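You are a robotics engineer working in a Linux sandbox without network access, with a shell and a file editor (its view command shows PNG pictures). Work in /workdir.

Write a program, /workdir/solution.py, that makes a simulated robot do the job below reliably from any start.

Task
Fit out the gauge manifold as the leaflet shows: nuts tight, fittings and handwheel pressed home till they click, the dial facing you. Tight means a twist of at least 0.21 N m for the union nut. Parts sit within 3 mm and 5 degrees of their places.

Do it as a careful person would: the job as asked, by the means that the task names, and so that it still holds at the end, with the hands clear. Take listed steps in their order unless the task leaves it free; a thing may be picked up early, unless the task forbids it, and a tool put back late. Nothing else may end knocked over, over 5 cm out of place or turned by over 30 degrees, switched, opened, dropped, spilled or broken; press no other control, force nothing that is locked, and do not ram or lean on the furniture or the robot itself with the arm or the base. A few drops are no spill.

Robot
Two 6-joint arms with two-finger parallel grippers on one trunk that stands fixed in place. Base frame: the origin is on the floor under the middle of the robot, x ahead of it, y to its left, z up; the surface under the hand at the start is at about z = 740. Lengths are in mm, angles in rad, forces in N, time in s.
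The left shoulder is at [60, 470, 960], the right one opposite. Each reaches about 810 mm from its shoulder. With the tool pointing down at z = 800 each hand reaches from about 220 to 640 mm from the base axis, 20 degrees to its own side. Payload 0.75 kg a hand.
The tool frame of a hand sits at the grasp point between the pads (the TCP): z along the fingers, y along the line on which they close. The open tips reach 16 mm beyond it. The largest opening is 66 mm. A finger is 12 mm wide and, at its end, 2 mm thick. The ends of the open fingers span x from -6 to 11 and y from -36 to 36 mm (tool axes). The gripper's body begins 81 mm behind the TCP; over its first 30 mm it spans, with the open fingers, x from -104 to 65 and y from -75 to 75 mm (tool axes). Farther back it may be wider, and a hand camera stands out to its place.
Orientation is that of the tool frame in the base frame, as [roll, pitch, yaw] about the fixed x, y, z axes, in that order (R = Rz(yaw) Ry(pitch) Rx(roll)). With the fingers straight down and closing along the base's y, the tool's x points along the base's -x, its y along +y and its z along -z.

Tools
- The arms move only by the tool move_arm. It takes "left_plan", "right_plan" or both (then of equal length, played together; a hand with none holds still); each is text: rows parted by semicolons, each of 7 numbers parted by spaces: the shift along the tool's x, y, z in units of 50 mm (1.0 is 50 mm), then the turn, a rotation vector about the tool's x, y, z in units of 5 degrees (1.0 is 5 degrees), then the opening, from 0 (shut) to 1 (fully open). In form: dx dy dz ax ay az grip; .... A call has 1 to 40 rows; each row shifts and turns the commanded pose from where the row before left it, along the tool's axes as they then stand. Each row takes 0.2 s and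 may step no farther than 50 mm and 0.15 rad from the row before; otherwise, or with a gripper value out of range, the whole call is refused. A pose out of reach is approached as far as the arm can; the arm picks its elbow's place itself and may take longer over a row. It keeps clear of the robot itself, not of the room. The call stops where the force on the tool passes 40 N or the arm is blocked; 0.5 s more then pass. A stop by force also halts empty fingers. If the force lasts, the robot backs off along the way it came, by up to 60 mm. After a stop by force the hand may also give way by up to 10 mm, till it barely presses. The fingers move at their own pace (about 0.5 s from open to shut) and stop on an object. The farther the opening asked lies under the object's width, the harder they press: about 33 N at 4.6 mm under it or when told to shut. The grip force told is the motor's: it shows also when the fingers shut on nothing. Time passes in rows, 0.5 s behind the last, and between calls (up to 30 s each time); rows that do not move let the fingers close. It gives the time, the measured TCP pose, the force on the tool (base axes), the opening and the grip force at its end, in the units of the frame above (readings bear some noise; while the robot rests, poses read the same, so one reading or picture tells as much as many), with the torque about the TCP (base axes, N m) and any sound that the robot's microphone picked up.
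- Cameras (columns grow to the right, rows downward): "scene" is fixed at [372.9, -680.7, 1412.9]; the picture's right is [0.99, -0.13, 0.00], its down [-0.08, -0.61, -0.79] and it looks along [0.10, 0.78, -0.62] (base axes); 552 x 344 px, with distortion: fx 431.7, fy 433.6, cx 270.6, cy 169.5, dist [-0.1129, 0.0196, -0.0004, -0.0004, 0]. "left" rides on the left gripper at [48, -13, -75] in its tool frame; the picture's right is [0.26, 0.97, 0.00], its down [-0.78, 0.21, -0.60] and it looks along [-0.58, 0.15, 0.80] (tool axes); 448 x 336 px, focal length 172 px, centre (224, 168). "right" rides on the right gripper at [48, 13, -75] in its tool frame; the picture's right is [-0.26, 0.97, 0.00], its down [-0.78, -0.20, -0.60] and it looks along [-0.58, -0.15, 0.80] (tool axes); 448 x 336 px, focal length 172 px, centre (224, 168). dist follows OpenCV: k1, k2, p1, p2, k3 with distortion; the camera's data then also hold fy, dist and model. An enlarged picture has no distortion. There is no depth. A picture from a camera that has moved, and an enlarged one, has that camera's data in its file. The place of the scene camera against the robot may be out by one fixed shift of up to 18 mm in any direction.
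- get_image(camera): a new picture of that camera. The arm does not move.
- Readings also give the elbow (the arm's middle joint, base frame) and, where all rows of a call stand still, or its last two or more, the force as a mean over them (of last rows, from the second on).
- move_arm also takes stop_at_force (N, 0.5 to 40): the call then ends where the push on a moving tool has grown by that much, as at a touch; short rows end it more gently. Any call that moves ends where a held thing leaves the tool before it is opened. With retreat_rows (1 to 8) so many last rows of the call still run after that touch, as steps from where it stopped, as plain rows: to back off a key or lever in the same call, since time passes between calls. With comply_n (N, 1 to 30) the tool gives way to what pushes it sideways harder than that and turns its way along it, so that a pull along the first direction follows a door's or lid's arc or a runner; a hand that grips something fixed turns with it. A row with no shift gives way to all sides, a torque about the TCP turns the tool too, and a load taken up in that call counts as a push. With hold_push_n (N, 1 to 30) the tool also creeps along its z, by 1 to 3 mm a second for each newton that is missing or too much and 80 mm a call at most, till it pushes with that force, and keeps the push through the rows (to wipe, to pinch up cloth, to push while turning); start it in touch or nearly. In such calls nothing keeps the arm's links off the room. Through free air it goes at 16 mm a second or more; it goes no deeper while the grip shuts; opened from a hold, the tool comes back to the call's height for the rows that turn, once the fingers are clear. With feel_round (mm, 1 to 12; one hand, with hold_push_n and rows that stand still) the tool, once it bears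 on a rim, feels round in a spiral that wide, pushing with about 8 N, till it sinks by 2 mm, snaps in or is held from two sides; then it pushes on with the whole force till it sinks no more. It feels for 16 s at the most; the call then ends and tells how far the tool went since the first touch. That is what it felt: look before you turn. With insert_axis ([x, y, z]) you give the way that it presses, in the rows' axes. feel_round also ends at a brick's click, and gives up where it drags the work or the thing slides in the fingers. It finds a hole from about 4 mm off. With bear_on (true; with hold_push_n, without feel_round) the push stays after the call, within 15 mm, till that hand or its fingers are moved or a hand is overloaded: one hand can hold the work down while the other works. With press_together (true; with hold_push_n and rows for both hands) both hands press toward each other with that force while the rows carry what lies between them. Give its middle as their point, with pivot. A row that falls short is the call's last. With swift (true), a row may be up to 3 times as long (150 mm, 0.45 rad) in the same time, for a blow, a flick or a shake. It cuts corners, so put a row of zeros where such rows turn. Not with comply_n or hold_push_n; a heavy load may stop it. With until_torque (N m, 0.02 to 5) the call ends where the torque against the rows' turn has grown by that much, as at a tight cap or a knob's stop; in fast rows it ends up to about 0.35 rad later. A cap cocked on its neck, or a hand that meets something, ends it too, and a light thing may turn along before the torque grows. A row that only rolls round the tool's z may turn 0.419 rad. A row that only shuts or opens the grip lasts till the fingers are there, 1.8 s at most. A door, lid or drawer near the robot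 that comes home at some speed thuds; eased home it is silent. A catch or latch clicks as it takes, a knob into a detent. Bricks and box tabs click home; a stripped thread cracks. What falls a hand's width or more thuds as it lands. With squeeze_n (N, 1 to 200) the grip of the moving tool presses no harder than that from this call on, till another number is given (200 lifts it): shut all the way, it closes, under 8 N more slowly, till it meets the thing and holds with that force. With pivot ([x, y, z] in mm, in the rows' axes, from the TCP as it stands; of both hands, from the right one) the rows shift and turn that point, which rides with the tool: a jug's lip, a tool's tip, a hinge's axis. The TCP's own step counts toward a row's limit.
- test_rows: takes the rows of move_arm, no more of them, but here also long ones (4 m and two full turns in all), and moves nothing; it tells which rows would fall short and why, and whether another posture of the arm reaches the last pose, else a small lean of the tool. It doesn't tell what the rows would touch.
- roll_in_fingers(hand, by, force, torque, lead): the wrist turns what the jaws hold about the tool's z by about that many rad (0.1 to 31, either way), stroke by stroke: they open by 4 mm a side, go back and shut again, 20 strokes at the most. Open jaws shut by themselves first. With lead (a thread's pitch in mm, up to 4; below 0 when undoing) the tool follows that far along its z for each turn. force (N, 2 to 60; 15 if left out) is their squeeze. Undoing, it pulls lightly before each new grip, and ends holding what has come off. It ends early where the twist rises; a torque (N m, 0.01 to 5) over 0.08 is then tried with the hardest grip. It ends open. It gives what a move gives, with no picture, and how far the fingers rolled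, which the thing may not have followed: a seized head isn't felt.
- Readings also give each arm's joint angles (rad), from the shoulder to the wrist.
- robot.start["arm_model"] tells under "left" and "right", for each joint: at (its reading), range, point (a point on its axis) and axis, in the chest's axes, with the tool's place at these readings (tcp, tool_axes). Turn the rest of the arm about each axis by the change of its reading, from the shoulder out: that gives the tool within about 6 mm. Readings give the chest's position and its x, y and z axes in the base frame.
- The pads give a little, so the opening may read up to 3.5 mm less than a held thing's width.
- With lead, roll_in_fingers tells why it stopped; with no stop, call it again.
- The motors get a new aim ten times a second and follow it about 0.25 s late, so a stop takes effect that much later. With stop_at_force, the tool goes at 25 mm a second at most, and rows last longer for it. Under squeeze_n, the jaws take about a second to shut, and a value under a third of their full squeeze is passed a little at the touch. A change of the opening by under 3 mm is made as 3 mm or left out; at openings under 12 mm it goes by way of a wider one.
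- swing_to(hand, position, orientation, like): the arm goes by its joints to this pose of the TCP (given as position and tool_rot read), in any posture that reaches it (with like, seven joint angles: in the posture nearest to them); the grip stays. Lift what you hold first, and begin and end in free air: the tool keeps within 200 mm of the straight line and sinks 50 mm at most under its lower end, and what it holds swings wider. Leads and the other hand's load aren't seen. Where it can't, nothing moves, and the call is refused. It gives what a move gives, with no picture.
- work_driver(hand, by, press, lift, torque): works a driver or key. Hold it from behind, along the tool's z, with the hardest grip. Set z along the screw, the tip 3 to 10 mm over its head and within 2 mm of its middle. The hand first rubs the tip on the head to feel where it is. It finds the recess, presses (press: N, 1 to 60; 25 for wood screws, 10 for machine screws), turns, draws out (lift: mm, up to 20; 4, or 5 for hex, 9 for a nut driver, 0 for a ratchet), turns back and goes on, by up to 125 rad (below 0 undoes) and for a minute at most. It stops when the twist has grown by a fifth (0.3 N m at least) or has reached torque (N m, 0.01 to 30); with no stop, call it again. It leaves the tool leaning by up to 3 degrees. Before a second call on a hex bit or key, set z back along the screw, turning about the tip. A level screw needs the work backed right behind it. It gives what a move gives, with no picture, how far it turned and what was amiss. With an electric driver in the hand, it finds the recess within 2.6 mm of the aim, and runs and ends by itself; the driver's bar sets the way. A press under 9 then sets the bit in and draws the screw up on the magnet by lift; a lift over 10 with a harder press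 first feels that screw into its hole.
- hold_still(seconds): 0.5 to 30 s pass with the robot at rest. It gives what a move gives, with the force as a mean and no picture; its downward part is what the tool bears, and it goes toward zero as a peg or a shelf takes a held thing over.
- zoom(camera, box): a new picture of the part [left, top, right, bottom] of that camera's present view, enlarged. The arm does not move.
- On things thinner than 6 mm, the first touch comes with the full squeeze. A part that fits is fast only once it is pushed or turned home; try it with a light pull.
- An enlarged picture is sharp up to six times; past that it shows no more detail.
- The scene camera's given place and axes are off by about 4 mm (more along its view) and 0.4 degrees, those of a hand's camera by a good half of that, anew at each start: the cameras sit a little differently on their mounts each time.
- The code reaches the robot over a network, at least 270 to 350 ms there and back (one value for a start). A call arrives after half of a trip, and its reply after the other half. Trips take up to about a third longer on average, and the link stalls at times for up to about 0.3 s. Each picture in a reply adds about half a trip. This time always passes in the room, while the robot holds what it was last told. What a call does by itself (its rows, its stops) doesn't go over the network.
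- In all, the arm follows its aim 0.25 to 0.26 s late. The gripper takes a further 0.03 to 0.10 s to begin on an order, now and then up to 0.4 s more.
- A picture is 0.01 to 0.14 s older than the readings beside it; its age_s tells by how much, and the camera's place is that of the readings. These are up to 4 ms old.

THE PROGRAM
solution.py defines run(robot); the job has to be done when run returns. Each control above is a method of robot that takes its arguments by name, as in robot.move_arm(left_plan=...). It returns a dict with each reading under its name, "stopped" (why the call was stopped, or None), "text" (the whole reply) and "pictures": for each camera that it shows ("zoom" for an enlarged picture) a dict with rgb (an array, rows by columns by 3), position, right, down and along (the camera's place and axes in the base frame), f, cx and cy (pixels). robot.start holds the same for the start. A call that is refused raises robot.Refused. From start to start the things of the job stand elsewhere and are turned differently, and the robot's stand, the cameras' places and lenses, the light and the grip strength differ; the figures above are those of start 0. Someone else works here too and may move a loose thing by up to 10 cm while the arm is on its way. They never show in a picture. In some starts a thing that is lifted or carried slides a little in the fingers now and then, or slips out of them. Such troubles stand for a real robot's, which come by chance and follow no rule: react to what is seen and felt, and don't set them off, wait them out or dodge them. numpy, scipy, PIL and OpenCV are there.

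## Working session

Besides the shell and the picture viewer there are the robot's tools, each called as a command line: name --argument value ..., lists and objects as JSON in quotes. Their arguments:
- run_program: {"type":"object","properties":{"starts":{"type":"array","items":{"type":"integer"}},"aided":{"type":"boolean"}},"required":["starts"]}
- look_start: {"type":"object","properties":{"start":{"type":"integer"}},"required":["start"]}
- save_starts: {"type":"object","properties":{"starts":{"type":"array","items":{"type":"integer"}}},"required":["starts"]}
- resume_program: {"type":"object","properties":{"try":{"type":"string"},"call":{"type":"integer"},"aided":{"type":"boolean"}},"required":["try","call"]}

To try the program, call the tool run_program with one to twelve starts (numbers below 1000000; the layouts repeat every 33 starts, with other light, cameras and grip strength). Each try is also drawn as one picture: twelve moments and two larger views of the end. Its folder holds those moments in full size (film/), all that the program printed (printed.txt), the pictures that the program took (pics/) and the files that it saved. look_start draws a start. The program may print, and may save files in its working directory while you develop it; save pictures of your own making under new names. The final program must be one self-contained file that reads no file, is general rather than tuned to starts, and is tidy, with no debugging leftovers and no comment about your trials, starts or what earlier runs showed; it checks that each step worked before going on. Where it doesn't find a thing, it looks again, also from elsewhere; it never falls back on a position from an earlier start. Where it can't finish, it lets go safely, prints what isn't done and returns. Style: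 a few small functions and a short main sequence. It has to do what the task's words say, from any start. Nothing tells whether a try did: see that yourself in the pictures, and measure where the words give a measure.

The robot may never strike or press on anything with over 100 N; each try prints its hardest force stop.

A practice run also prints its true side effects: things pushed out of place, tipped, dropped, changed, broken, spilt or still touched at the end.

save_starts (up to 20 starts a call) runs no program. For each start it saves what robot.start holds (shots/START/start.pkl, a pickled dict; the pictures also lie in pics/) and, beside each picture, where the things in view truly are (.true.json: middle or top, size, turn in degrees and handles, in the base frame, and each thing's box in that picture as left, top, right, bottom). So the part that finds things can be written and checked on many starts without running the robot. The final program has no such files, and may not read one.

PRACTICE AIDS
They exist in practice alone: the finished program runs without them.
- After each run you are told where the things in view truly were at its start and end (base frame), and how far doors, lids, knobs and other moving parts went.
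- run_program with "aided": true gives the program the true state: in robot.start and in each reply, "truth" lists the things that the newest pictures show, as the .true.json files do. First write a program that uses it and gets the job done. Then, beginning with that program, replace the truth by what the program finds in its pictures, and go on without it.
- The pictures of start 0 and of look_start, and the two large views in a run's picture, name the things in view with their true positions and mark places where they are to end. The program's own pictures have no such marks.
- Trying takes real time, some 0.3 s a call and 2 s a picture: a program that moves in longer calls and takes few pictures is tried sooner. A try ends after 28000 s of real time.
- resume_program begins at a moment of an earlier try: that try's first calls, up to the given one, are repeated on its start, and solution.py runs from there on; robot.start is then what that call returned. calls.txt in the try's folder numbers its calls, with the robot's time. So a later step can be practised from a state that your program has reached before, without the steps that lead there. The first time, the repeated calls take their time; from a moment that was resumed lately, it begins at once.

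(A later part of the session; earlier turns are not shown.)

```bash
cd /workdir/dev; cat src/40_cell.py src/45_plan.py
```

```text
# ---------------------------------------------------------------- the cell

COUNTS = {"ferrule": 4, "nut": 4, "handwheel": 1, **dict.fromkeys(SLOTS, 1)}
AREA = vec(-215, -420), vec(236, 245)


def undistorted(data):
    lens = np.array([[data["f"], 0, data["cx"]], [0, data.get("fy", data["f"]), data["cy"]], [0, 0, 1]])
    square = lens * [[1], [0], [1]] + [[0, 0, 0], [0, data["f"], data["cy"]], [0, 0, 0]]
    return dict(data, rgb=cv2.undistort(data["rgb"], lens, vec(*data.get("dist", [0] * 5)), None, square))


def in_slot(kind, heading=0.0):
    return upright([RACK_X, SLOTS[kind], 4.0], np.radians(heading))


class Cell:
    """Both arms and all that is known of the things on the bench."""

    def __init__(self, robot):
        self.robot = robot
        self.arms = [Arm(robot, "left"), Arm(robot, "right")]
        self.parts = [Part(kind, in_slot(kind)) for kind in SLOTS]
        self.lost = []
        self.active = None

    def solids(self, *but):
        held = [arm.held for arm in self.arms]
        return fixture_solids() + [s for part in self.parts if part not in (*but, *held) for s in part.solids()]

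    def obstacles(self, *but):
        """All solids, with the bench and the leaflet that leans behind the rack."""
        edge = max([232] + [part.foot[0] + 14 for part in self.parts if part.standing])
        leaflet = [solid(edge + 100 + 0.45 * z, -60, z, 280, 100, 400) for z in range(0, 280, 25)]
        return np.array(self.solids(*but) + leaflet + [solid(0, 0, -100, 0, 1000, 1000)])

    def spare(self, kind):
        return [part for part in self.parts if part.kind == kind and not part.fitted]

    def occupant(self, place):
        """The loose part that is on or over a place on the manifold, if any."""
        return next((part for part in self.parts if not part.fitted and part.middle[2] > 40
                     and np.hypot(*(part.middle - place)[:2]) < 22), None)

    def missing(self):
        return [kind for kind, count in COUNTS.items() if sum(part.kind == kind for part in self.parts) < count]

    def lose(self, part):
        self.parts.remove(part)
        self.lost.append(part)

    # Getting about.

    @staticmethod
    def parked(arm):
        waist = arm.calibration[3]
        return Pose(arm.shoulder + rot_z(waist) @ vec(200, -70 * arm.side, 20), attitude(np.degrees(waist), 0))

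    def travel(self, arm, goal):
        """Take an arm to a pose, with the other one out of its way."""
        if self.active not in (None, arm):
            self.travel(self.active, self.parked(self.active))
        self.active = arm
        arm.drive(route(arm, goal, self.obstacles()))

    @staticmethod
    def view_of(arm, target, yaw, tilt, distance, ahead=0.3):
        """A high tool pose whose camera has the target in view, clear of the fingers."""
        R = attitude(arm.heading_to(target) + yaw, tilt)
        view = Pose(target - R @ (distance * arm.eye.R @ unit(vec(0, -ahead, 1)) + arm.eye.p), R)
        return arm.within_reach(view.shifted(UP * max(0, 160 - view.p[2])), 575)

    # Finding the manifold.

    def overviews(self):
        """Pictures in the base frame: the scene camera's, then each hand's from several sides."""
        yield Picture(undistorted(self.robot.start["pictures"]["scene"]))
        yield Picture(undistorted(self.robot.get_image(camera="scene")["pictures"]["scene"]))
        for arm in self.arms:
            for yaw, tilt in ((-35, 0), (-60, 0), (-45, -20), (-10, 0), (0, 0)):
                arm.swing(Pose(self.parked(arm).p, attitude(yaw * arm.side, tilt)))
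                yield arm.picture()

    def find_manifold(self):
        for arm in self.arms:
            arm.measure_mount()
            arm.place_in(upright([0, 0, 0]))
            arm.swing(self.parked(arm))
            arm.swing_exactly(self.parked(arm))
        manifold = next(filter(None, map(guess_manifold, self.overviews())), None)
        if not manifold:
            raise Failed("the manifold was not found")
        for arm in self.arms:
            arm.place_in(manifold)

    def calibrate(self, arm):
        """Let an arm learn where it stands from views of the manifold."""
        views = (0, 5, 300), (-35, 15, 260), (0, 35, 250), (35, 15, 240), (15, -5, 220)
        for count, (yaw, tilt, distance) in enumerate(3 * views):
            self.travel(arm, self.view_of(arm, vec(20, (20 - 4 * count) * arm.side, 30), yaw * arm.side, tilt, distance))
            if not arm.sightings and (better := guess_manifold(arm.picture(), 0)) and np.linalg.norm(better.p) < 150:
                arm.place_in(arm.manifold @ better)
            arm.sight(arm.picture(), self.solids())
            if len(arm.sightings) == len(views):
                return
        raise Failed(f"the {arm.name} arm could not make out the manifold")

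    # Finding the parts.

    def identify(self, arm, spot):
        """Look closely at a spot on the bench, and take note of the part that is there."""
        fallen = {part.kind for part in self.lost}
        pic, finds = arm.picture(spot, 85 if fallen & set(SLOTS) else 42), []
        for kind in COUNTS:
            for tilt in RESTS[kind] if kind in fallen else [0] * (kind not in SLOTS):
                fit = locate_part(pic, kind, rest_guesses(kind, tilt, spot), self.solids())
                part = Part(kind, fit.pose)
                if fit.found >= 45 and fit.share > 0.68 and looks_right(pic, part):
                    finds.append((fit.merit, part))
        if finds:
            self.note(max(finds, key=lambda find: find[0])[1])

    def note(self, part):
        self.parts = [known for known in self.parts if known.fitted or known.kind != part.kind
                      or np.linalg.norm(known.middle - part.middle) > 13] + [part]
        self.lost = [gone for gone in self.lost if gone.kind in self.missing()]

    def scan(self, arm):
        """Take note of the parts in an arm's view that were not known."""
        pic, tried = arm.picture(), []
        arm.sight(pic, self.solids())
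        for part in self.lost:
            for pose in [part.pose] + [in_slot(kind) for kind in SLOTS if kind == part.kind]:
                if part in self.lost and pic.shows(pic.project(pose.p)) and self.look_at(arm, back := Part(part.kind, pose)):
                    self.note(back)
        for uv in strange_spots(pic, self.solids()):
            spot = pic.on_level(uv, 10)
            known = [s for part in self.parts for s in part.solids()] + tried
            if (self.missing() and (AREA[0] < spot[:2]).all() and (spot[:2] < AREA[1]).all()
                    and np.linalg.norm(spot - pic.pose.p) < 450 and distances(spot, known).min() > 9):
                tried.append(solid(*spot[:2], 0, 20))
                self.identify(arm, spot)
        return pic

    def search(self):
        """Look over the bench, always where least has been seen, until no part is missing."""
        self.active.grip(FULL_OPENING)
        pic, solids = self.scan(self.active), self.solids()
        spots = lattice(*(np.arange(low, high, 18) for low, high in zip(*AREA)), [8])
        spots = spots[distances(spots, solids).min(1) > 6]
        last = self.lost[-1].foot if self.lost else vec(0, 0, 0)
        promise = np.exp(-np.linalg.norm(spots - last, axis=1) / (70 if self.lost else 250))
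        views = [(arm, self.view_of(arm, target, yaw, tilt, 290, 0.45)) for arm in self.arms
                 for target in lattice([-120, 20, 170], arm.side * vec(160, 20, -110) - 30, [0])
                 for yaw, tilt in ((-30, 0), (30, 0), (0, 25))]
        seen = np.array([in_view(pic, view @ arm.eye, spots, solids) for arm, view in views])
        for _ in range(20):
            if not self.missing():
                return
            best = np.argmax(seen @ promise * [2 if arm is self.active else 1 for arm, _ in views])
            promise[seen[best]] *= 0.1
            seen[best] = False
            arm, view = views[best]
            with suppress(Upset):
                self.travel(arm, view)
                arm.grip(FULL_OPENING)
                self.scan(arm)

    def inspect(self, arm, part):
        """Measure a part from where the arm is or else from where it shows best; tell whether it is there."""
        pic, points, solids = arm.picture(), part.pose @ hull_points(part.kind), self.solids(part)
        arm.sight(pic, self.solids())
        if self.look_at(arm, part):
            return True
        views = [self.view_of(arm, part.middle, yaw, tilt, 240) for tilt in (0, 20, 40) for yaw in (0, -40, 40, -80, 80)]
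        self.travel(arm, max(views, key=lambda view: in_view(pic, view @ arm.eye, points, solids).mean()))
        arm.sight(arm.picture(), self.solids())
        return self.look_at(arm, part)

    def look_at(self, arm, part):
        """Measure a part that should be at about its known pose; tell whether it is there."""
        frame = part.pose @ upright(UP * 10)
        if part.standing and part.foot[2] > 2.5:
            spread = spread_in(frame, part.pose, [1, 1, 2], [2.5, 2.5, spin_doubt(part.kind, 5)])
        elif abs(part.pose.R[2, 2]) > 0.97:
            spread = spread_in(frame, part.pose, [4, 4, 1], [0.7, 0.7, spin_doubt(part.kind)])
        else:
            spread = spread_in(upright(part.middle), part.pose, [5, 5, 2], [3, 3, 7])
        pic = arm.picture(part.middle, middle_of(part.kind)[2] + 20)
        fit = locate_part(pic, part.kind, [(part.pose, spread)], self.solids(part))
        if fit.found >= 35 and fit.share > 0.62:
            part.pose = fit.pose
            return True
        return False


# ---------------------------------------------------------------- planning

# Where each part is gripped: its width and the middle of that band; then heights for the fingertips, the best first.
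GRIPS = {"ferrule": (16, 6, [6.5]), "nut": (32, 9.2, [4, 8, 11, 13]), "handwheel": (32, 17.5, [8, 12, 16]),
         "hose": (18, 46, [39, 43]), "vent": (25, 63, [54, 60]), "sensor": (30, 64, [53, 62, 74]), "dial": (49, 71.3, [])}
FINGER_GAP, FINGER_EDGE = 4.5, vec(8, 0, TIP_Z)
COSTLY = 200.0


def opening_for(kind):
    return GRIPS[kind][0] + 2 * FINGER_GAP


def side_hold(tilt, height, ahead=0.0):
    """The tool's pose in the frame of a round part, with its fingertips down to a height."""
    R, lean = attitude(0, tilt), np.sin(np.radians(tilt))
    return Pose(vec(ahead + 3.4 * lean, 0, height + 4.85 * abs(lean)) - R @ vec(PAD_X, 0, TIP_Z), R)


def centred_hold(R, height, depth):
    """The tool's pose with its fingertips so deep beyond a point on the part's axis."""
    return Pose(UP * height - R @ vec(PAD_X, 0, TIP_Z - depth), R)


def rim_hold(yaw, tilt):
    """The tool's pose in the dial's frame, with the pads on the rim of its case."""
    x, y, z = attitude(yaw, tilt).T
    across = unit(np.cross(z, [1, 0, 0]))
    across *= np.copysign(1, across @ y)
    return centred_hold(np.column_stack([np.cross(across, z), across, z]), GRIPS["dial"][1], 9)


@cache
def holds(kind):
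    """All ways to hold a kind of part: their costs, and the tool's poses in the part's frame."""
    _, middle, heights = GRIPS[kind]
    if kind == "dial":
        ways = [(0, rim_hold(yaw, tilt)) for tilt in range(-136, 137, 4) for yaw in range(-180, 180, 8)]
    else:
        ways = [(6 * rank + 3 * abs(ahead), side_hold(tilt, height, ahead)) for rank, height in enumerate(heights)
                for tilt in (*range(-66, 0, 6), *range(0, 70, 2)) for ahead in ((0, -3, 3) if tilt > 0 else (0,))]
        ways += [(3, centred_hold(attitude(0, tilt), middle, 3.5)) for tilt in range(72, 290, 6)]
    return np.array([cost for cost, _ in ways]), row_of([pose for _, pose in ways])


def row_of(poses):
    return Pose(np.array([pose.p for pose in poses]), np.array([pose.R for pose in poses]))


def spun(kind, frame, hold):
    """Tool poses (hold, spin) for a row of holds, at all spins about the part's axis that make no difference."""
    spins = np.radians([0] if kind == "dial" else np.arange(0, 360, 5))
    return frame @ Pose(np.zeros(3), rot_z(spins)) @ hold[:, None]


def way_out(pose):
    """The steepest way up along which open fingers slide off what lies between them."""
    closing = pose.R[..., 1]
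    return unit(UP - closing * closing[..., 2:] + 1e-9)


def strain(arm, poses):
    """A cost for the arm's posture; infinite out of reach, near the wrist's limits and with the tool too flat."""
    flat = Pose(poses.p.reshape(-1, 3), poses.R.reshape(-1, 3, 3))
    _, _, _, twist, pitch, roll = np.abs(arm.joints_for(flat)).T
    stretch, tilt = arm.stretch(flat), np.degrees(np.arccos(np.clip(-flat.R[:, 2, 2], -1, 1)))
    leverage = 1 / np.sqrt(np.maximum(1 - (stretch / (UPPER_ARM + FOREARM)) ** 2, 1e-4))
    cost = 0.5 * tilt + 15 * np.abs(flat.R[:, 2, 1]) + 2 * twist + 2 * roll + 14 * np.maximum(0, leverage - 2.2)
    possible = (stretch < 600) & (tilt < 69) & (0.25 < pitch) & (pitch < 2.05) & (twist < 1.5) & (roll < 2.8)
    return np.where(possible, cost, np.inf).reshape(poses.p.shape[:-1])


def room_for(arm, poses, width, solids):
    """For a row of tool poses, the clearance of the fingers, or of the rest of the arm beyond a margin."""
    fingers, body = hand_points(round(width), arm.side)
    waist, lean = inverse(poses.shifted(-arm.shoulder)).T[:2]
    elbows = arm.shoulder + UPPER_ARM * (rot_z(waist) @ rot_y(lean + ELBOW_BEND))[..., 2]
    forearm = np.linspace(poses.p - HAND * poses.R[..., 2], elbows, 12, axis=1)
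    room = np.minimum(clearance(forearm, solids, 60) - 38, clearance(poses @ body, solids, 23) - 3)
    if (free := room > -2).any():
        room[free] = np.minimum(room[free], clearance(poses[free] @ fingers, solids))
    return room


def best_spin(arm, kind, poses, costs, solids, limit):
    """The cost and pose of the best of these tool poses that has room and costs less than the limit."""
    best, order = (limit, None), np.argsort(costs)
    for some in np.split(order, [2, 10]):
        some = some[costs[some] < best[0]]
        if len(some):
            room = room_for(arm, poses[some], opening_for(kind), solids)
            if room.max() > 0:
                raised = poses[some].shifted(25 * way_out(poses[some]))
                room = np.minimum(room, room_for(arm, raised, opening_for(kind), solids))
            total = np.where(room > 0, costs[some] + 2 * np.maximum(0, 4 - room) ** 2, np.inf)
            if total.min() < best[0]:
                best = total.min(), poses[some[total.argmin()]]
    return best


@dataclass
class Seat:
    """A place for a part: its pose there, how far over that it enters, and the most that it is pushed with."""
    pose: Pose
    entry: float = 0.0
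    force: float = 2.0
    clicks: bool = False


@dataclass
class Carry:
    cost: float
    arm: Arm
    part: Part
    seat: Seat
    pick: Pose
    place: Pose


def cheapest(carries):
    return min(filter(None, carries), key=lambda carry: carry.cost, default=None)


def plan_carry(cell, part, seat, limit=COSTLY, solids=None):
    """The cheapest way for one arm to take a part and put it on a seat, if any costs less than the limit."""
    solids, best = cell.obstacles(part) if solids is None else solids, None
    base, hold = holds(part.kind)
    picks, places = spun(part.kind, part.pose, hold), spun(part.kind, seat.pose, hold)
    ways = [(arm, strain(arm, picks), strain(arm, places)) for arm in cell.arms]
    bounds = np.array([base + first.min(1) + second.min(1) for _, first, second in ways])
    for a, h in zip(*np.unravel_index(np.argsort(bounds, None), bounds.shape)):
        if bounds[a, h] >= limit:
            break
        arm, first, second = ways[a]
        taking, pick = best_spin(arm, part.kind, picks[h], first[h], solids, limit - base[h] - second[h].min())
        if pick:
            putting, place = best_spin(arm, part.kind, places[h], second[h], solids, limit - base[h] - taking)
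            if place:
                best = Carry(base[h] + taking + putting, arm, part, seat, pick, place)
                limit = best.cost - 1
    return best


def free_spot(cell, part):
    """A clear place on the bench that both arms reach well."""
    spots = lattice(np.arange(-150, -79, 10), np.arange(-240, 180, 10), [0])
    room = distances(spots + 5 * UP, cell.solids(part)).min(1) - middle_of(part.kind)[2]
    far = np.max([np.linalg.norm((spots - arm.shoulder)[:, :2], axis=1) for arm in cell.arms], 0)
    return spots[np.argmin(far.clip(540) - 8 * room.clip(None, 40))]


def way_stations(cell, part):
    """Where a part can be put down to be taken anew: first upright, then lying."""
    kind, spot = part.kind, free_spot(cell, part)
    if kind in SLOTS:
        yield [Seat(in_slot(kind, heading), 21, 5) for heading in (range(0, 360, 45) if kind == "dial" else [0])]
    else:
        yield [Seat(upright(spot))]
    tilt = {"handwheel": 60, "vent": 85}.get(kind, 90)
    yield [Seat(resting(kind, tilt, heading, spot)) for heading in range(0, 360, 30)]


def plan_detour(cell, parts, seat, stations):
    """The cheapest first carry by way of one of the stations, with the onward carry's cost added."""
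    best = None
    for station in stations:
        onward = plan_carry(cell, Part(parts[0].kind, station.pose), seat, best.cost if best else COSTLY,
                            cell.obstacles(*parts[:1 if len(parts) == 1 else 0]))
        for part in parts if onward else []:
            if carry := plan_carry(cell, part, station, min(COSTLY, best.cost - onward.cost) if best else COSTLY):
                carry.cost += onward.cost
                best = carry
    return best


def plan_rescue(cell, kind, seat):
    """A carry for a small part that would be harder to get at once this seat is filled."""
    for part in cell.parts:
        if not part.fitted and part.kind not in SLOTS and np.hypot(*(part.foot - seat.pose.p)[:2]) < 150:
            station = next(way_stations(cell, part))[0]
            now = plan_carry(cell, part, station)
            later = np.vstack([cell.obstacles(part), Part(kind, seat.pose).solids()])
            if now and not plan_carry(cell, part, station, max(40, now.cost + 6), later):
                return part.kind == kind and plan_carry(cell, part, seat, now.cost + 25) or now
    return None


def plan_next(cell, kind, seat):
    """The next carry toward filling a seat: straight there, to a way station, or of a part that is in the way."""
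    spare, direct, occupant = cell.spare(kind), None, cell.occupant(seat.pose.p)
    if occupant:
        seat = seat if occupant in spare else next(way_stations(cell, occupant))[0]
        spare = [occupant]
    for part in spare:
        direct = plan_carry(cell, part, seat, direct.cost if direct else COSTLY) or direct
    if direct and (direct.cost < 50 or kind in SLOTS or occupant):
        return direct
    for stations in way_stations(cell, spare[0]):
        detour = plan_detour(cell, spare, seat, stations)
        if direct and (not detour or direct.cost < detour.cost + 15):
            return direct
        if detour:
            return detour
    return plan_clearing(cell, spare, seat)


def plan_clearing(cell, spare, seat):
    """A carry that takes some other part out of the way of one of these."""
    station, freed = next(way_stations(cell, spare[0]))[0], []
    for other in cell.parts:
        for part in spare:
            if not other.fitted and other is not part and np.linalg.norm(other.middle - part.middle) < 190:
                solids = cell.obstacles(part, other)
                if carry := cheapest(plan_carry(cell, part, goal, solids=solids) for goal in (station, seat)):
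                    freed.append((carry.cost + 30 * (other.kind == "dial"), other))
    for _, other in sorted(freed, key=lambda way: way[0]):
        *_, stations = islice(way_stations(cell, other), 2 if other.kind in SLOTS else 1)
        if carry := plan_detour(cell, [other], seat_for(other.kind), stations):
            return carry
    raise Failed(f"no arm can get at the {spare[0].kind}")


def seat_for(kind, port=None):
    """A part's seat on the manifold."""
    if kind == "handwheel":
        return Seat(upright([0, VALVE_Y, 49.5]), 12.5, 32, clicks=True)
    if kind in PORTS:
        return Seat(upright([0, PORTS[kind], 38.0]), 28.2, 32, clicks=True)
    height, entry, force = {"ferrule": (50.7, 5.3, 30), "nut": (51.7, 5.3, 6)}[kind]
    return Seat(upright([0, PORTS[port or "dial"], height]), entry, force)


def plan_press(cell, part, seat):
    """The arm and pose that best have the edge of the shut fingertips on the top of a part on its seat."""
    top, best = Pose(2 * middle_of(part.kind), np.eye(3)), (COSTLY, None, None)
    touches = row_of([top @ Pose(FINGER_EDGE, attitude(0, tilt).T).inv() for tilt in range(6, 60, 3)])
    poses = spun(None, seat.pose, touches)
    poses = Pose(poses.p.reshape(-1, 3), poses.R.reshape(-1, 3, 3))
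    for arm in cell.arms:
        costs = strain(arm, poses)
        cost, pose = best_spin(arm, "ferrule", poses, costs, cell.obstacles(part), min(best[0], costs.min() + 15))
        best = (cost, arm, pose) if pose else best
    if not best[1]:
        raise Failed(f"no arm can press on the {part.kind}")
    return best[1:]


def plan_strokes(cell, nut):
    """The arm, its hold on the nut and the first and last turn of that hold that screw the nut best."""
    solids, best = cell.obstacles(nut), (-np.inf, None)
    for arm in cell.arms:
        spins = np.radians(arm.heading_to(nut.foot) + np.arange(-85, 86, 5))
        for tilt in range(0, 48, 4):
            hold, run = side_hold(tilt, 4, -PAD_X * np.cos(np.radians(tilt)) ** 8), []
            poses = Pose(nut.foot, rot_z(spins)) @ hold
            free = (strain(arm, poses) < 21 + 0.5 * tilt) & (room_for(arm, poses, opening_for("nut"), solids) > 2)
            for spin, usable in zip(spins, free):
                run = run + [spin] if usable else []
                merit = min(5 * len(run), 175) - 2.5 * tilt
                if len(run) > 6 and merit > best[0]:
                    best = merit, (arm, hold, run[-1], run[0])
    if not best[1]:
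        raise Failed("no arm can turn the nut")
    return best[1]


def path_room(arm, path, solids):
    """The least clearance along a path of joint angles."""
    poses = row_of([arm.tool_at(q) for q in path])
    room = room_for(arm, poses, max(arm.width, arm.opening), solids).min()
    return min(room, clearance(poses @ arm.grasp @ hull_points(arm.held.kind), solids).min()) if arm.held else room


def route(arm, goal, solids):
    """Joint angles that lead up, across and down to the goal, as low as leaves good room."""
    start, best = arm.pose, (0.0, None)
    cramped = min(0, path_room(arm, [arm.q], solids))
    for height in range(0, 290, 20):
        over = [arm.within_reach(pose.shifted(UP * max(height - pose.p[2], rise)), 601)
                for pose, rise in ((start, 0), (goal, 10))]
        across = by_joints(arm.joints_for(over[0]), arm.joints_for(over[1]))
        up, down = arm.straight(over[0], 25), arm.straight(goal, 10, over[1])
        room = min(path_room(arm, across, solids) - 6, path_room(arm, up, solids) + 3 - cramped,
                   path_room(arm, down, solids) + 3)
        if room > best[0] + 1:
            best = room, up + across + down
        if room > 7:
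            break
    if not best[1]:
        raise Upset("there is no free way")
    return best[1]
```

```bash
cd /workdir/dev; cat src/50_moves.py src/60_main.py; cat xh.py xt.py; cat lg.sh; ls /workdir/runs | tail -20
```

```text
# ---------------------------------------------------------------- handling

THREAD_PITCH, TIGHT_NUT_Z = 1.5, 47.7
NUDGES = [vec(0, 0, 0), vec(0, 0, 0), vec(0.9, 0, 0), vec(-0.9, 0, 0), vec(0, 0.9, 0), vec(0, -0.9, 0)]


def matched(kind, pose, onto):
    """The pose `onto` of a part, spun about its axis to be most like `pose` unless its facing matters."""
    return onto if kind == "dial" else Pose(onto.p, turn(np.cross(pose.R[:, 2], onto.R[:, 2])) @ pose.R)


def take_hold(cell, carry):
    """Look at the part from just over it, then grip it."""
    arm, part, planned = carry.arm, carry.part, carry.part.pose
    way, top = way_out(carry.pick), (planned @ hull_points(part.kind))[:, 2].max()
    over = carry.pick.shifted(way * np.clip(top + 10 - (carry.pick @ PAD)[2], 16, 32))
    arm.opening = opening_for(part.kind)
    cell.travel(arm, over)
    if not cell.inspect(arm, part):
        cell.lose(part)
        raise Upset(f"the {part.kind} is not where it was")
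    goal = matched(part.kind, planned, part.pose) @ planned.inv() @ carry.pick
    if np.linalg.norm(goal.p - carry.pick.p) > 5:
        raise Upset(f"the {part.kind} has shifted")
    if np.linalg.norm(arm.pose.p - over.p) > 25:
        cell.travel(arm, over)
        arm.sight(arm.picture(), cell.solids())
    arm.lower(Pose(goal.p, carry.pick.R) if depth_in_hole(part) else goal, PAD, 0.8, way)
    arm.grip(0)
    if abs(arm.width + 1.5 - GRIPS[part.kind][0]) > 5:
        cell.lose(part)
        raise Upset(f"the fingers did not close on the {part.kind}")
    arm.held, arm.grasp = part, arm.pose.inv() @ part.pose
    arm.grasp.p[1] -= (arm.grasp @ (UP * GRIPS[part.kind][1]))[1]


def lift(arm):
    if depth := depth_in_hole(arm.held):
        draw_out(arm, depth)
    arm.go(arm.pose.shifted(UP * 12), step=6)
    arm.look_in_hand()


def depth_in_hole(part):
    """How deep a fitting's stem stands in the rack or in a port."""
    rim = 25 if part.foot[0] > RACK_X / 2 else 66
    return max(0, rim - part.foot[2]) if part.kind in SLOTS and part.standing else 0


def draw_out(arm, depth):
    """Lift the held fitting out of its hole in short steps, pulling a little harder where it binds."""
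    foot = (arm.pose @ arm.grasp).p
    point = arm.pose.inv() @ (arm.pose @ arm.grasp @ (UP * GRIPS[arm.held.kind][1]))
    start, pull, height = arm.pose.shifted((foot - arm.pose @ point) * [1, 1, 0]), 0.0, 0.0
    for _ in range(40):
        before, height = height, arm.press(start, point, -pull, -4.0)
        pull = pull + 1.5 if height - before < 1.5 else pull / 2
        if height > depth + 2:
            return
        if pull > 12:
            break
    release(arm)
    raise Upset("a fitting is stuck in its hole")


def aim(arm, place, seat):
    """The tool's pose, near the planned one, that has the held part on its seat."""
    return matched(arm.held.kind, place @ arm.grasp, seat.pose) @ arm.grasp.inv()


def push_home(arm, goal, point, seat):
    """Push a part down, gently till it has entered, then harder as it sticks; tell whether it got home."""
    force, height, clicks = 0.0, seat.entry + 2, arm.clicks
    with suppress(Upset):
        for _ in range(80):
            before, height = height, arm.press(goal, point, force, 1.0 if height > seat.entry - 3 else 2.5)
            most = min(seat.force, 3 if height > seat.entry - 1.2 else 8 if height < 1 and not seat.clicks else np.inf)
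            stuck, drift = before - height < 0.4, np.hypot(*(arm.pose @ point - goal @ point)[:2])
            if arm.clicks > clicks or height < -2.5 or stuck and force >= most or drift > 3.5 + 2 * seat.clicks:
                break
            force = min(max(most, force), force + stuck * max(1.0, force / 5))
    arm.ease()
    return height < 3.5 and (arm.clicks > clicks or force >= seat.force) if seat.clicks else height < 2


def seat_held(arm, goal, seat):
    """Push the held part in and let go if it will stay there; tell whether it got home, or None if it is still held."""
    part, home = arm.held, push_home(arm, goal, arm.grasp.p, seat)
    height = (arm.pose @ arm.grasp).p[2] - seat.pose.p[2]
    if not home and height > 0.5 * seat.entry:
        return None
    release(arm)
    part.pose = matched(part.kind, part.pose, seat.pose).shifted(UP * max(0, height) * (not home))
    return home


def put(cell, arm, place, seat):
    """Bring the held part to its seat and let go of it there; tell whether it got home."""
    cell.travel(arm, aim(arm, place, seat).shifted(UP * (seat.entry + 14)))
    for nudge in NUDGES:
        arm.sight(arm.picture(), cell.solids())
        arm.look_in_hand()
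        goal = aim(arm, place, seat).shifted(nudge)
        arm.lower(goal.shifted(UP * (seat.entry + 2)), arm.grasp.p, 0.5 if seat.entry else 3)
        if (home := seat_held(arm, goal, seat)) is not None:
            return home
        arm.go(goal.shifted(UP * (seat.entry + 10)), step=4)
    raise Upset(f"the {arm.held.kind} does not go in")


def press_on(cell, part, seat):
    """Press a part that stands in its seat home with the shut fingertips; tell whether it got there."""
    arm, goal = plan_press(cell, part, seat)
    high = part.foot[2] - seat.pose.p[2]
    arm.opening = opening_for(part.kind)
    cell.travel(arm, goal.shifted(UP * (high + 16)))
    arm.sight(arm.picture(), cell.solids())
    arm.grip(0)
    arm.lower(goal.shifted(UP * (high + 2.5)), FINGER_EDGE, 0.7)
    home = push_home(arm, goal, FINGER_EDGE, seat)
    arm.go(goal.shifted(UP * (high + 16)), step=6)
    arm.grip(opening_for(part.kind))
    part.pose = part.pose.shifted(-UP * high * home)
    return home


def release(arm):
    part, arm.held = arm.held, None
    part.pose = arm.pose @ arm.grasp
    arm.grip(opening_for(part.kind))
    arm.go(arm.pose.shifted(way_out(arm.pose) * 22), step=8)


def sits_at(part, pose):
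    tilt = np.degrees(np.linalg.norm(matched(part.kind, part.pose, pose).minus(part.pose)[3:]))
    return np.linalg.norm(part.foot - pose.p) < 2.8 and tilt < 6


def entered(part, seat):
    """Whether a part stands well down in its seat."""
    off = part.foot - seat.pose.p
    return part.standing and np.hypot(*off[:2]) < 2.5 and off[2] < 0.7 * seat.entry


def carry_out(cell, carry):
    """Do one carry; tell whether the part was then seen to sit on its seat."""
    arm, part, seat = carry.arm, carry.part, carry.seat
    take_hold(cell, carry)
    home = seat_held(arm, aim(arm, arm.pose, seat), seat) if entered(part, seat) else None
    if home is None:
        lift(arm)
        home = put(cell, arm, carry.place, seat)
    if seat.clicks and not home and cell.inspect(arm, part) and entered(part, seat):
        home = press_on(cell, part, seat)
    if not cell.inspect(cell.active, part):
        cell.lose(part)
        return False
    return home and sits_at(part, seat.pose)


def lay_aside(cell, arm):
    """Put the held part down wherever it can go as it is held."""
    part, hold = arm.held, row_of([arm.grasp.inv()])
    as_held = Pose(free_spot(cell, part), (arm.pose @ arm.grasp).R)
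    anyhow = Seat(as_held.shifted(-UP * (as_held @ hull_points(part.kind))[:, 2].min()))
    for stations in (*way_stations(cell, part), [anyhow]):
        for seat in stations:
            poses = spun(part.kind, seat.pose, hold)[0]
            _, place = best_spin(arm, part.kind, poses, strain(arm, poses), cell.obstacles(), COSTLY)
            if place:
                return put(cell, arm, place, seat)
    raise Failed(f"there is no place to put the {part.kind} down")


def recover(cell):
    """After an upset, free the working hand and raise it."""
    arm = cell.active
    for _ in range(3):
        with suppress(Upset):
            if arm.held and not arm.holding:
                arm.held.pose = arm.pose @ arm.grasp
                cell.lose(arm.held)
                arm.held = None
            if arm.held:
                lift(arm)
                lay_aside(cell, arm)
            arm.grip(max(arm.opening, arm.width + 2 * FINGER_GAP * (arm.opening == 0)))
            arm.go(arm.within_reach(arm.pose.shifted(way_out(arm.pose) * np.clip(110 - arm.pose.p[2], 0, 40))), step=10)
            return
    raise Failed("the hand could not be freed")


def is_tight(twists):
    """Whether the twist has peaked, or has stayed high while the pads slid round the nut."""
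    return sum(twist > 0.38 for twist in twists[-3:]) >= 2 or sum(twist > 0.25 for twist in twists[-16:]) >= 10


def turn_stroke(arm, nut, span, twists):
    """Turn the gripped nut by up to `span` degrees and tell how far; near its seat go by steps and note the twist."""
    start, angle = arm.pose, 0.0

    def joints_at(degrees):
        return arm.joints_for(start.swung(nut.foot, -np.radians(degrees)).shifted(-UP * THREAD_PITCH * degrees / 360))

    if nut.foot[2] - THREAD_PITCH * span / 360 > TIGHT_NUT_Z + 0.7:
        arm.drive([joints_at(degrees) for degrees in np.linspace(0, span, int(span / 7) + 2)[1:]], push=3, until_torque=0.3)
        return np.degrees(-arm.pose.minus(start)[5]) % 360
    while angle < span - 2 and not is_tight(twists):
        angle = min(angle + (4 if max(twists[-3:], default=0) > 0.2 else 13), span)
        arm.drive([joints_at(angle)], push=3)
        twists.append(arm.twist)
    return angle


def screw(cell, nut):
    """Screw a nut down, stroke by stroke, till the wrist feels that it is tight; tell whether it then sits low."""
    arm, hold, first, last = plan_strokes(cell, nut)
    spin, turned, twists = (first + last) / 2, 0.0, []
    arm.opening = opening_for("nut")
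    cell.travel(arm, (upright(nut.foot, spin) @ hold).shifted(UP * 22))
    arm.sight(arm.picture(), cell.solids())
    arm.lower(upright(nut.foot, spin) @ hold, PAD, 1.5)
    while not is_tight(twists):
        if turned > 1600:
            raise Failed("a nut does not come tight")
        spins = np.linspace(spin, first, 2 + int(np.degrees(abs(first - spin)) / 7))[1:]
        arm.drive([arm.joints_for(upright(nut.foot, spin) @ hold) for spin in spins])
        arm.settle(upright(nut.foot, first) @ hold, PAD, 1.2)
        arm.grip(0)
        if abs(arm.width + 1.5 - GRIPS["nut"][0]) > 3:
            raise Upset("the fingers did not close on the nut")
        angle = turn_stroke(arm, nut, np.degrees(first - last), twists)
        spin, turned = first - np.radians(angle), turned + angle
        nut.foot[2] = max(TIGHT_NUT_Z, nut.foot[2] - THREAD_PITCH * angle / 360)
        arm.ease()
        arm.grip(opening_for("nut"))
    arm.go(arm.pose.shifted(UP * 22), step=8)
    seen = Part("nut", upright(nut.foot))
    return cell.inspect(arm, seen) and seen.foot[2] < TIGHT_NUT_Z + 2


# ---------------------------------------------------------------- the job

STEPS = ([(kind, port) for kind in ("ferrule", "nut") for port in PORTS]
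         + [(kind, None) for kind in ("hose", "vent", "dial", "sensor", "handwheel")])


def persist(cell, attempt, what, tries=14):
    """Repeat an attempt until it succeeds, recovering from upsets."""
    for _ in range(tries):
        try:
            if result := attempt():
                return result
        except Upset:
            recover(cell)
    raise Failed(f"{what} did not succeed")


def advance(cell, kind, seat):
    """Do the next carry toward filling a seat; give the part once it sits there."""
    if cell.lost or not cell.spare(kind):
        cell.search()
    if not cell.spare(kind):
        raise Failed(f"no {kind} was found")
    carry = plan_rescue(cell, kind, seat) or plan_next(cell, kind, seat)
    if carry_out(cell, carry) and carry.seat is seat:
        carry.part.pose, carry.part.fitted = upright(seat.pose.p), True
        return carry.part


def do_step(cell, kind, port):
    seat = seat_for(kind, port)
    part = persist(cell, lambda: advance(cell, kind, seat), f"fitting the {kind}")
    if kind == "nut":
        persist(cell, lambda: screw(cell, part), "tightening a nut", 3)


def withdraw(cell):
    """Let go of whatever is held and take the hands clear."""
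    if cell.active:
        with suppress(Failed):
            persist(cell, lambda: cell.active.held and recover(cell) or True, "letting go", 2)
        with suppress(Failed):
            persist(cell, lambda: cell.travel(cell.active, cell.parked(cell.active)) or True, "parking", 3)


def run(robot):
    cell, steps = Cell(robot), list(STEPS)
    try:
        cell.find_manifold()
        for arm in cell.arms:
            cell.calibrate(arm)
        cell.search()
        while steps:
            do_step(cell, *steps[0])
            steps.pop(0)
    except (Failed, robot.Refused) as reason:
        print(f"Stopped: {reason}. Not done:", ", ".join(f"{kind} ({port} port)" if port else kind for kind, port in steps))
    withdraw(cell)
import pickle
np.set_printoptions(precision=2,suppress=True,linewidth=170)
LOG=[]
def keep(tag,**k): LOG.append(dict(tag=tag,**k))
def dump(): pickle.dump(LOG,open('log.pkl','wb'))
def plain(pic): return dict(rgb=pic.rgb.astype(np.uint8),f=pic.f,centre=pic.centre,p=pic.pose.p,R=pic.pose.R,covered=pic.covered)
def true_parts(truth,M=None):
    if M is None:
        d=[t for t in truth if t['name']=='dial gauge'][0]; M=vec(*d['centre'][:2],740)+[-110,40,0]
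    return M,[(t['name'],vec(*t['centre'])-M,t['yaw'],t['tilt']) for t in truth]
class Spy:
    """logs every call"""
    def __init__(s,robot):
        s._r=robot; s.start=robot.start; s.Refused=robot.Refused; s.n=0; s.f=open('spy.txt','w'); s.calls=[]; s.truth=None
    def __getattr__(s,name):
        fn=getattr(s._r,name)
        def call(**k):
            r=fn(**k); s.n+=1
            if r.get('truth'): s.truth=r['truth']
            s.calls.append((name,k,{a:b for a,b in r.items() if a not in('pictures','truth','arm_model')}))
            short={a:(b if not a.endswith('_plan') else '%d rows'%(b.count(';')+1)) for a,b in k.items()}
            s.f.write(f'#{s.n} {name} {short}\n'+(r['text']+'\n' if name not in('zoom','get_image') else '')); s.f.flush()
            return r
        return call
    def note(s,*a): s.f.write('>> '+' '.join(str(x) for x in a)+'\n'); s.f.flush()
    def save(s): pickle.dump(s.calls,open('calls.pkl','wb'))
_drive=Arm.drive
def drive(s,path,*a,**k):
    r=_drive(s,path,*a,**k)
    s.robot.note('goal',np.degrees(path[-1]),'miss',np.degrees(s.q-path[-1]),'read-aim',np.degrees(s.q-s.aim),'sense',s.sense.astype(int),'reach %.0f'%np.linalg.norm(links(s.aim)[0][3]))
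    return r
Arm.drive=drive
# dev harness for full runs
import os,functools,time,traceback
os.makedirs('looks',exist_ok=True); LOGF=open('log.txt','w'); T0=time.time()
def say(*a):
    s=' '.join(str(x) for x in a); LOGF.write(f'#{SPY.n} {s}\n'); LOGF.flush(); SPY.note(s)
def r1(v): return str(np.round(v,1).tolist()).replace(' ','')
def tilt_of(R): return np.degrees(np.arccos(np.clip(R[2,2],-1,1)))
def extra(a): return ' '.join(l for l in a.reply['text'].split('\n') if not l.startswith(('left','right','chest','t:','stops so')))
def wrap(owner,name,after=None,before=None):
    f=getattr(owner,name) if owner else globals()[name]
    @functools.wraps(f)
    def g(*a,**k):
        if before: before(*a,**k)
        r=f(*a,**k)
        if after: after(r,*a,**k)
        return r
    setattr(owner,name,g) if owner else globals().__setitem__(name,g)
_init=Failed.__init__
def finit(s,*a): _init(s,*a); say('!!',type(s).__name__,*a)
Failed.__init__=finit
LAST={}
def packed(pic): return dict(plain(pic),rgb=cv2.imencode('.jpg',pic.rgb.astype(np.uint8),[cv2.IMWRITE_JPEG_QUALITY,97])[1],covered=cv2.imencode('.png',pic.covered)[1])
def after_locate(f,pic,kind,guesses,solids=None):
    LAST.update(f=f,pic=pic,kind=kind,prior=guesses[0][0],guesses=guesses,solids=solids)
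    if 'all' in LAST: LAST['all'].append((f,kind))
wrap(None,'locate_part',after_locate)
def shot(tag):
    f,pic,kind=LAST['f'],LAST['pic'],LAST['kind']; im=(255*(pic.rgb[...,::-1]/255.)**0.8).astype(np.uint8).copy()
    e=part_edges(kind,f.pose.inv()@pic.pose.p); uv=pic.project(f.pose@e[:,0])
    for u,v in uv[pic.shows(uv)]: cv2.circle(im,(int(u*16),int(v*16)),16,(0,255,0),-1,cv2.LINE_AA,4)
    im=cv2.rotate(im,cv2.ROTATE_180); cv2.putText(im,f'{SPY.n} {tag} {kind} {f.found} {f.share:.2f}',(3,20),0,0.7,(0,255,255),2); cv2.imwrite(f'looks/{SPY.n:04d}_{tag}_{kind}.jpg',im)
    pickle.dump(dict(pic=packed(pic),kind=kind,guesses=[(g.p,g.R,s) for g,s in LAST['guesses']],solids=LAST['solids'],fit=(f.pose.p,f.pose.R)),open(f'looks/{SPY.n:04d}_{tag}_{kind}.pkl','wb'))
    return f'{kind} n{f.found} s{f.share:.2f}'
wrap(Cell,'look_at',lambda r,c,a,p:say('look',shot('look'),r,'at',r1(LAST['f'].pose.p),'moved',r1(LAST['f'].pose.p-LAST['prior'].p),'tilt %.1f'%tilt_of(LAST['f'].pose.R),'yaw %.1f'%np.degrees(np.arctan2(*LAST['f'].pose.R[1::-1,0])) if p.kind=='dial' else ''))
wrap(Arm,'look_in_hand',lambda r,a:say('hand',shot('hand'),'moved(tool)',r1(a.pose.R.T@(LAST['f'].pose.p-LAST['prior'].p)),r1(np.degrees(a.pose.R.T@LAST['f'].pose.minus(LAST['prior'])[3:])),'w',a.width))
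def after_identify(r,c,a,spot):
    LAST['f'],LAST['kind']=max(LAST.pop('all'),key=lambda x:x[0].merit); say('spot',r1(spot[:2]),shot('spot'),r1(LAST['f'].pose.p),'tilt %.0f'%tilt_of(LAST['f'].pose.R),'missing',c.missing())
wrap(Cell,'identify',after_identify,lambda *a:LAST.update(all=[]))
wrap(Cell,'search',lambda r,c:say('searched',' '.join(p.kind[0]+'%.0f,%.0f'%tuple(p.foot[:2]) for p in c.parts if not p.fitted),'missing',c.missing()))
wrap(Cell,'calibrate',lambda r,c,a:say('calibrated',a.name,r1(np.degrees(a.calibration[3:9]))))
wrap(Arm,'measure_mount',lambda r,a:r or say('!! mount not measured',a.name))
def after_sight(f,a,pic,solids):
    SPY.note('sight',f and (f.found,round(f.share,2),r1(f.pose.minus(LAST['cam'])[:3]),r1(np.degrees(f.pose.minus(LAST['cam'])[3:]))))
    pickle.dump(dict(pic=packed(pic),solids=solids,ok=bool(f)),open(f'looks/{SPY.n:04d}_wide.pkl','wb'))
wrap(Arm,'sight',after_sight,lambda a,pic,s:LAST.update(cam=pic.pose))
wrap(None,'carry_out',lambda r,c,k:say('carried',r),lambda c,k:say('CARRY',k.part.kind,r1(k.part.foot),'tilt %.0f'%tilt_of(k.part.pose.R),k.arm.name,'cost %.0f tool %.0f/%.0f reach %.0f/%.0f'%(k.cost,180-tilt_of(k.pick.R),180-tilt_of(k.place.R),k.arm.stretch(k.pick),k.arm.stretch(k.place)),'to',r1(k.seat.pose.p)))
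PRESS=[]
wrap(Arm,'press',lambda h,a,g,pt,f,sink=1.0:PRESS.append('%.1f@%.0f/%.1f%s'%(h,f,np.hypot(*(a.pose@pt-g@pt)[:2]),'!'+extra(a) if extra(a) else '')))
def flush(tag):
    say(tag,' '.join(PRESS)); PRESS.clear()
wrap(None,'push_home',lambda r,a,g,p,s:flush(f'push {r}')); wrap(None,'draw_out',lambda r,*a:flush('draw'))
wrap(None,'recover',None,lambda c:flush('recover'))
N0=[0]
wrap(Arm,'settle',lambda m,a,g,p,t:(say if np.hypot(*m[:2])>t else SPY.note)('settle',SPY.n-N0[0],r1(m)),lambda *a:N0.__setitem__(0,SPY.n))
TW=[]; _tw=Arm.twist.fget
def tw(a): v=_tw(a); TW.append('%.0f'%(100*v)); return v
Arm.twist=property(tw)
def after_stroke(r,a,nut,span,tw): (say if TW or r<span-5 else SPY.note)('stroke',a.name,'%.0f/%.0f'%(r,span),is_tight(tw),'w',a.width,' '.join(TW),extra(a)[:60]); TW.clear()
wrap(None,'turn_stroke',after_stroke)
def flat(x):
    if isinstance(x,Pose): return ('Pose',x.p,x.R)
    if isinstance(x,Part): return ('Part',x.kind,flat(x.pose),x.fitted)
    if isinstance(x,list): return [flat(y) for y in x]
    if isinstance(x,tuple): return ('T',[flat(y) for y in x])
    if isinstance(x,dict): return {k:v for k,v in x.items() if k not in('pictures','truth')}
    return x
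def un(x):
    if isinstance(x,list): return [un(y) for y in x]
    if isinstance(x,tuple): return Pose(*x[1:]) if x[0]=='Pose' else Part(x[1],un(x[2]),x[3]) if x[0]=='Part' else tuple(un(x[1]))
    return x
def checkpoint(c,kind,port):
    k=STEPS.index((kind,port)); say('STEP',k,kind,port,'real %.0fs'%(time.time()-T0))
    pickle.dump(dict(n=SPY.n,k=k,parts=flat(c.parts),lost=flat(c.lost),active=c.active.name,arms=[{k:flat(v) for k,v in vars(a).items() if k!='robot'} for a in c.arms],views={k:dict(v,rgb=np.zeros_like(v['rgb'][...,:1])) for k,v in SPY.start['pictures'].items()}),open(f'ck_{k}.pkl','wb'))
wrap(None,'do_step',None,checkpoint)
def restore(path):
    d=pickle.load(open(path,'rb')); SPY.start=dict(SPY.start,pictures=d['views']); SPY.n=d['n']
    c=Cell.__new__(Cell); c.robot=SPY; c.parts=un(d['parts']); c.lost=un(d['lost']); c.arms=[]
    for v in d['arms']:
        a=Arm.__new__(Arm); vars(a).update({k:un(x) for k,x in v.items()}); a.robot=SPY; c.arms.append(a)
    c.active=next(a for a in c.arms if a.name==d['active']); return c,d['k']
_run=run
def run(robot):
    global SPY
    SPY=Spy(robot)
    try:
        if 'RESUME' in globals():
            c,k=restore(RESUME[0])
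            for step in STEPS[k:RESUME[1]]: do_step(c,*step)
            withdraw(c)
        else: _run(SPY)
    except Exception: say(traceback.format_exc()); print(traceback.format_exc()[-300:])
    say('END real %.0fs'%(time.time()-T0))

wrap(None,'plan_press',lambda r,c,p,s:say('PRESS',r[0].name,'tool %.0f reach %.0f'%(180-tilt_of(r[1].R),r[0].stretch(r[1]))))
wrap(None,'plan_strokes',lambda r,c,n:say('SCREW',r[0].name,'tool %.0f span %.0f'%(180-tilt_of(r[1].R),np.degrees(r[2]-r[3]))))
#!/bin/bash
# lg.sh run from-call to-call : compact log
awk -v a=$2 -v b=${3:-99999} '{n=substr($1,2)+0} n>=a&&n<=b' /workdir/runs/$1/log.txt | sed -E 's/stopped in row [0-9]+ \((left|right) hand\): //; s/the force on the tool passed its limit at/FORCE/; s/ \(the readings are from after the stop\)//; s/; the commanded pose is now the measured one//' | awk '{ if (length($0)>230) print substr($0,1,120) " ... " substr($0,length($0)-104); else print }'
028_start12
028_start2
028_start8
028_start9
029_start0
029_start14
029_start15
029_start7
030_start0
030_start14
030_start15
030_start7
031_start0
031_start1
031_start12
031_start14
031_start2
031_start3
031_start4
031_start9
```

```bash
cd /workdir/dev; ./lg.sh 031_start12 0 | cut -c1-200 | tail -40; echo ------; ./lg.sh 031_start3 0 | cut -c1-200 | grep -n -E "STEP|CARRY|!!|searched" | tail -40
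```

```text
#66 !! Upset there is no free way
#66 recover 
#68 CARRY ferrule [28.9,215.5,0.1] tilt 0 left cost 23 tool 6/6 reach 523/553 to [0.0,120.0,50.7]
#68 !! Upset there is no free way
#68 recover 
#70 CARRY ferrule [28.9,215.5,0.1] tilt 0 left cost 23 tool 6/6 reach 523/553 to [0.0,120.0,50.7]
#70 !! Upset there is no free way
#70 recover 
#72 CARRY ferrule [28.9,215.5,0.1] tilt 0 left cost 23 tool 6/6 reach 523/553 to [0.0,120.0,50.7]
#72 !! Upset there is no free way
#72 recover 
#74 CARRY ferrule [28.9,215.5,0.1] tilt 0 left cost 23 tool 6/6 reach 523/553 to [0.0,120.0,50.7]
#74 !! Upset there is no free way
#74 recover 
#76 CARRY ferrule [28.9,215.5,0.1] tilt 0 left cost 23 tool 6/6 reach 523/553 to [0.0,120.0,50.7]
#76 !! Upset there is no free way
#76 recover 
#78 CARRY ferrule [28.9,215.5,0.1] tilt 0 left cost 23 tool 6/6 reach 523/553 to [0.0,120.0,50.7]
#78 !! Upset there is no free way
#78 recover 
#80 CARRY ferrule [28.9,215.5,0.1] tilt 0 left cost 23 tool 6/6 reach 523/553 to [0.0,120.0,50.7]
#80 !! Upset there is no free way
#80 recover 
#82 CARRY ferrule [28.9,215.5,0.1] tilt 0 left cost 23 tool 6/6 reach 523/553 to [0.0,120.0,50.7]
#82 !! Upset there is no free way
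#82 recover 
#84 CARRY ferrule [28.9,215.5,0.1] tilt 0 left cost 23 tool 6/6 reach 523/553 to [0.0,120.0,50.7]
#84 !! Upset there is no free way
#84 recover 
#86 CARRY ferrule [28.9,215.5,0.1] tilt 0 left cost 23 tool 6/6 reach 523/553 to [0.0,120.0,50.7]
#86 !! Upset there is no free way
#86 recover 
#88 CARRY ferrule [28.9,215.5,0.1] tilt 0 left cost 23 tool 6/6 reach 523/553 to [0.0,120.0,50.7]
#88 !! Upset there is no free way
#88 recover 
#90 CARRY ferrule [28.9,215.5,0.1] tilt 0 left cost 23 tool 6/6 reach 523/553 to [0.0,120.0,50.7]
#90 !! Upset there is no free way
#90 recover 
#92 !! Failed fitting the ferrule did not succeed
#93 END real 164s
------
19:#72 searched v110,-110 d110,-40 h110,30 s110,100 f48,52 h-134,-119 n-155,78 n57,-201 n-91,153 f-30,-35 n-160,-238 f-41,170 f223,75 missing []
20:#72 STEP 0 ferrule dial real 136s
21:#72 CARRY ferrule [-40.7,169.7,0.4] tilt 0 left cost 16 tool 0/0 reach 413/477 to [0.0,120.0,50.7]
28:#106 STEP 1 ferrule sensor real 171s
29:#106 CARRY ferrule [48.5,52.4,0.4] tilt 0 left cost 18 tool 2/2 reach 544/507 to [0.0,54.0,50.7]
36:#140 STEP 2 ferrule vent real 207s
37:#140 CARRY ferrule [-29.8,-35.0,0.9] tilt 0 left cost 30 tool 6/6 reach 532/540 to [0.0,-12.0,50.7]
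44:#178 STEP 3 ferrule hose real 244s
45:#178 CARRY ferrule [223.2,75.4,0.8] tilt 0 left cost 98 tool 36/36 reach 564/534 to [0.0,-78.0,50.7]
46:#178 !! Upset there is no free way
48:#180 CARRY ferrule [223.2,75.4,0.8] tilt 0 left cost 98 tool 36/36 reach 564/534 to [0.0,-78.0,50.7]
49:#180 !! Upset there is no free way
51:#182 CARRY ferrule [223.2,75.4,0.8] tilt 0 left cost 98 tool 36/36 reach 564/534 to [0.0,-78.0,50.7]
52:#182 !! Upset there is no free way
54:#184 CARRY ferrule [223.2,75.4,0.8] tilt 0 left cost 98 tool 36/36 reach 564/534 to [0.0,-78.0,50.7]
55:#184 !! Upset there is no free way
57:#186 CARRY ferrule [223.2,75.4,0.8] tilt 0 left cost 98 tool 36/36 reach 564/534 to [0.0,-78.0,50.7]
58:#186 !! Upset there is no free way
60:#188 CARRY ferrule [223.2,75.4,0.8] tilt 0 left cost 98 tool 36/36 reach 564/534 to [0.0,-78.0,50.7]
61:#188 !! Upset there is no free way
63:#190 CARRY ferrule [223.2,75.4,0.8] tilt 0 left cost 98 tool 36/36 reach 564/534 to [0.0,-78.0,50.7]
64:#190 !! Upset there is no free way
66:#192 CARRY ferrule [223.2,75.4,0.8] tilt 0 left cost 98 tool 36/36 reach 564/534 to [0.0,-78.0,50.7]
67:#192 !! Upset there is no free way
69:#194 CARRY ferrule [223.2,75.4,0.8] tilt 0 left cost 98 tool 36/36 reach 564/534 to [0.0,-78.0,50.7]
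70:#194 !! Upset there is no free way
72:#196 CARRY ferrule [223.2,75.4,0.8] tilt 0 left cost 98 tool 36/36 reach 564/534 to [0.0,-78.0,50.7]
73:#196 !! Upset there is no free way
75:#198 CARRY ferrule [223.2,75.4,0.8] tilt 0 left cost 98 tool 36/36 reach 564/534 to [0.0,-78.0,50.7]
76:#198 !! Upset there is no free way
78:#200 CARRY ferrule [223.2,75.4,0.8] tilt 0 left cost 98 tool 36/36 reach 564/534 to [0.0,-78.0,50.7]
79:#200 !! Upset there is no free way
81:#202 CARRY ferrule [223.2,75.4,0.8] tilt 0 left cost 98 tool 36/36 reach 564/534 to [0.0,-78.0,50.7]
82:#202 !! Upset there is no free way
84:#204 CARRY ferrule [223.2,75.4,0.8] tilt 0 left cost 98 tool 36/36 reach 564/534 to [0.0,-78.0,50.7]
85:#204 !! Upset there is no free way
87:#206 !! Failed fitting the ferrule did not succeed
```

```bash
cd /workdir/dev; for s in 0 4 9 14; do echo == $s; ./lg.sh 031_start$s 0 | grep -E "!!|PRESS|carried False|recover|FORCE|END|settle" | cut -c1-220; done
```

```text
== 0
#548 settle 10 [-1.6,2.1,0.4]
#552 !! Upset FORCE 43 N
#552 recover 
#754 PRESS right tool 9 reach 544
#896 PRESS left tool 6 reach 530
#964 settle 10 [-1.0,0.0,-0.5]
#1039 END real 1383s
== 4
#337 settle 10 [0.5,-0.1,0.4]
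#520 !! Upset the nut has shifted
#520 recover 
#700 PRESS right tool 21 reach 536
#969 END real 1252s
== 9
#776 PRESS right tool 12 reach 536
#836 settle 10 [-0.7,0.5,0.6]
#918 !! Upset FORCE 42 N
#1010 END real 1329s
== 14
#460 !! Upset the held thing left the tool
#460 recover 
#720 PRESS right tool 9 reach 544
#874 !! Upset FORCE 40 N
#979 END real 1244s
```

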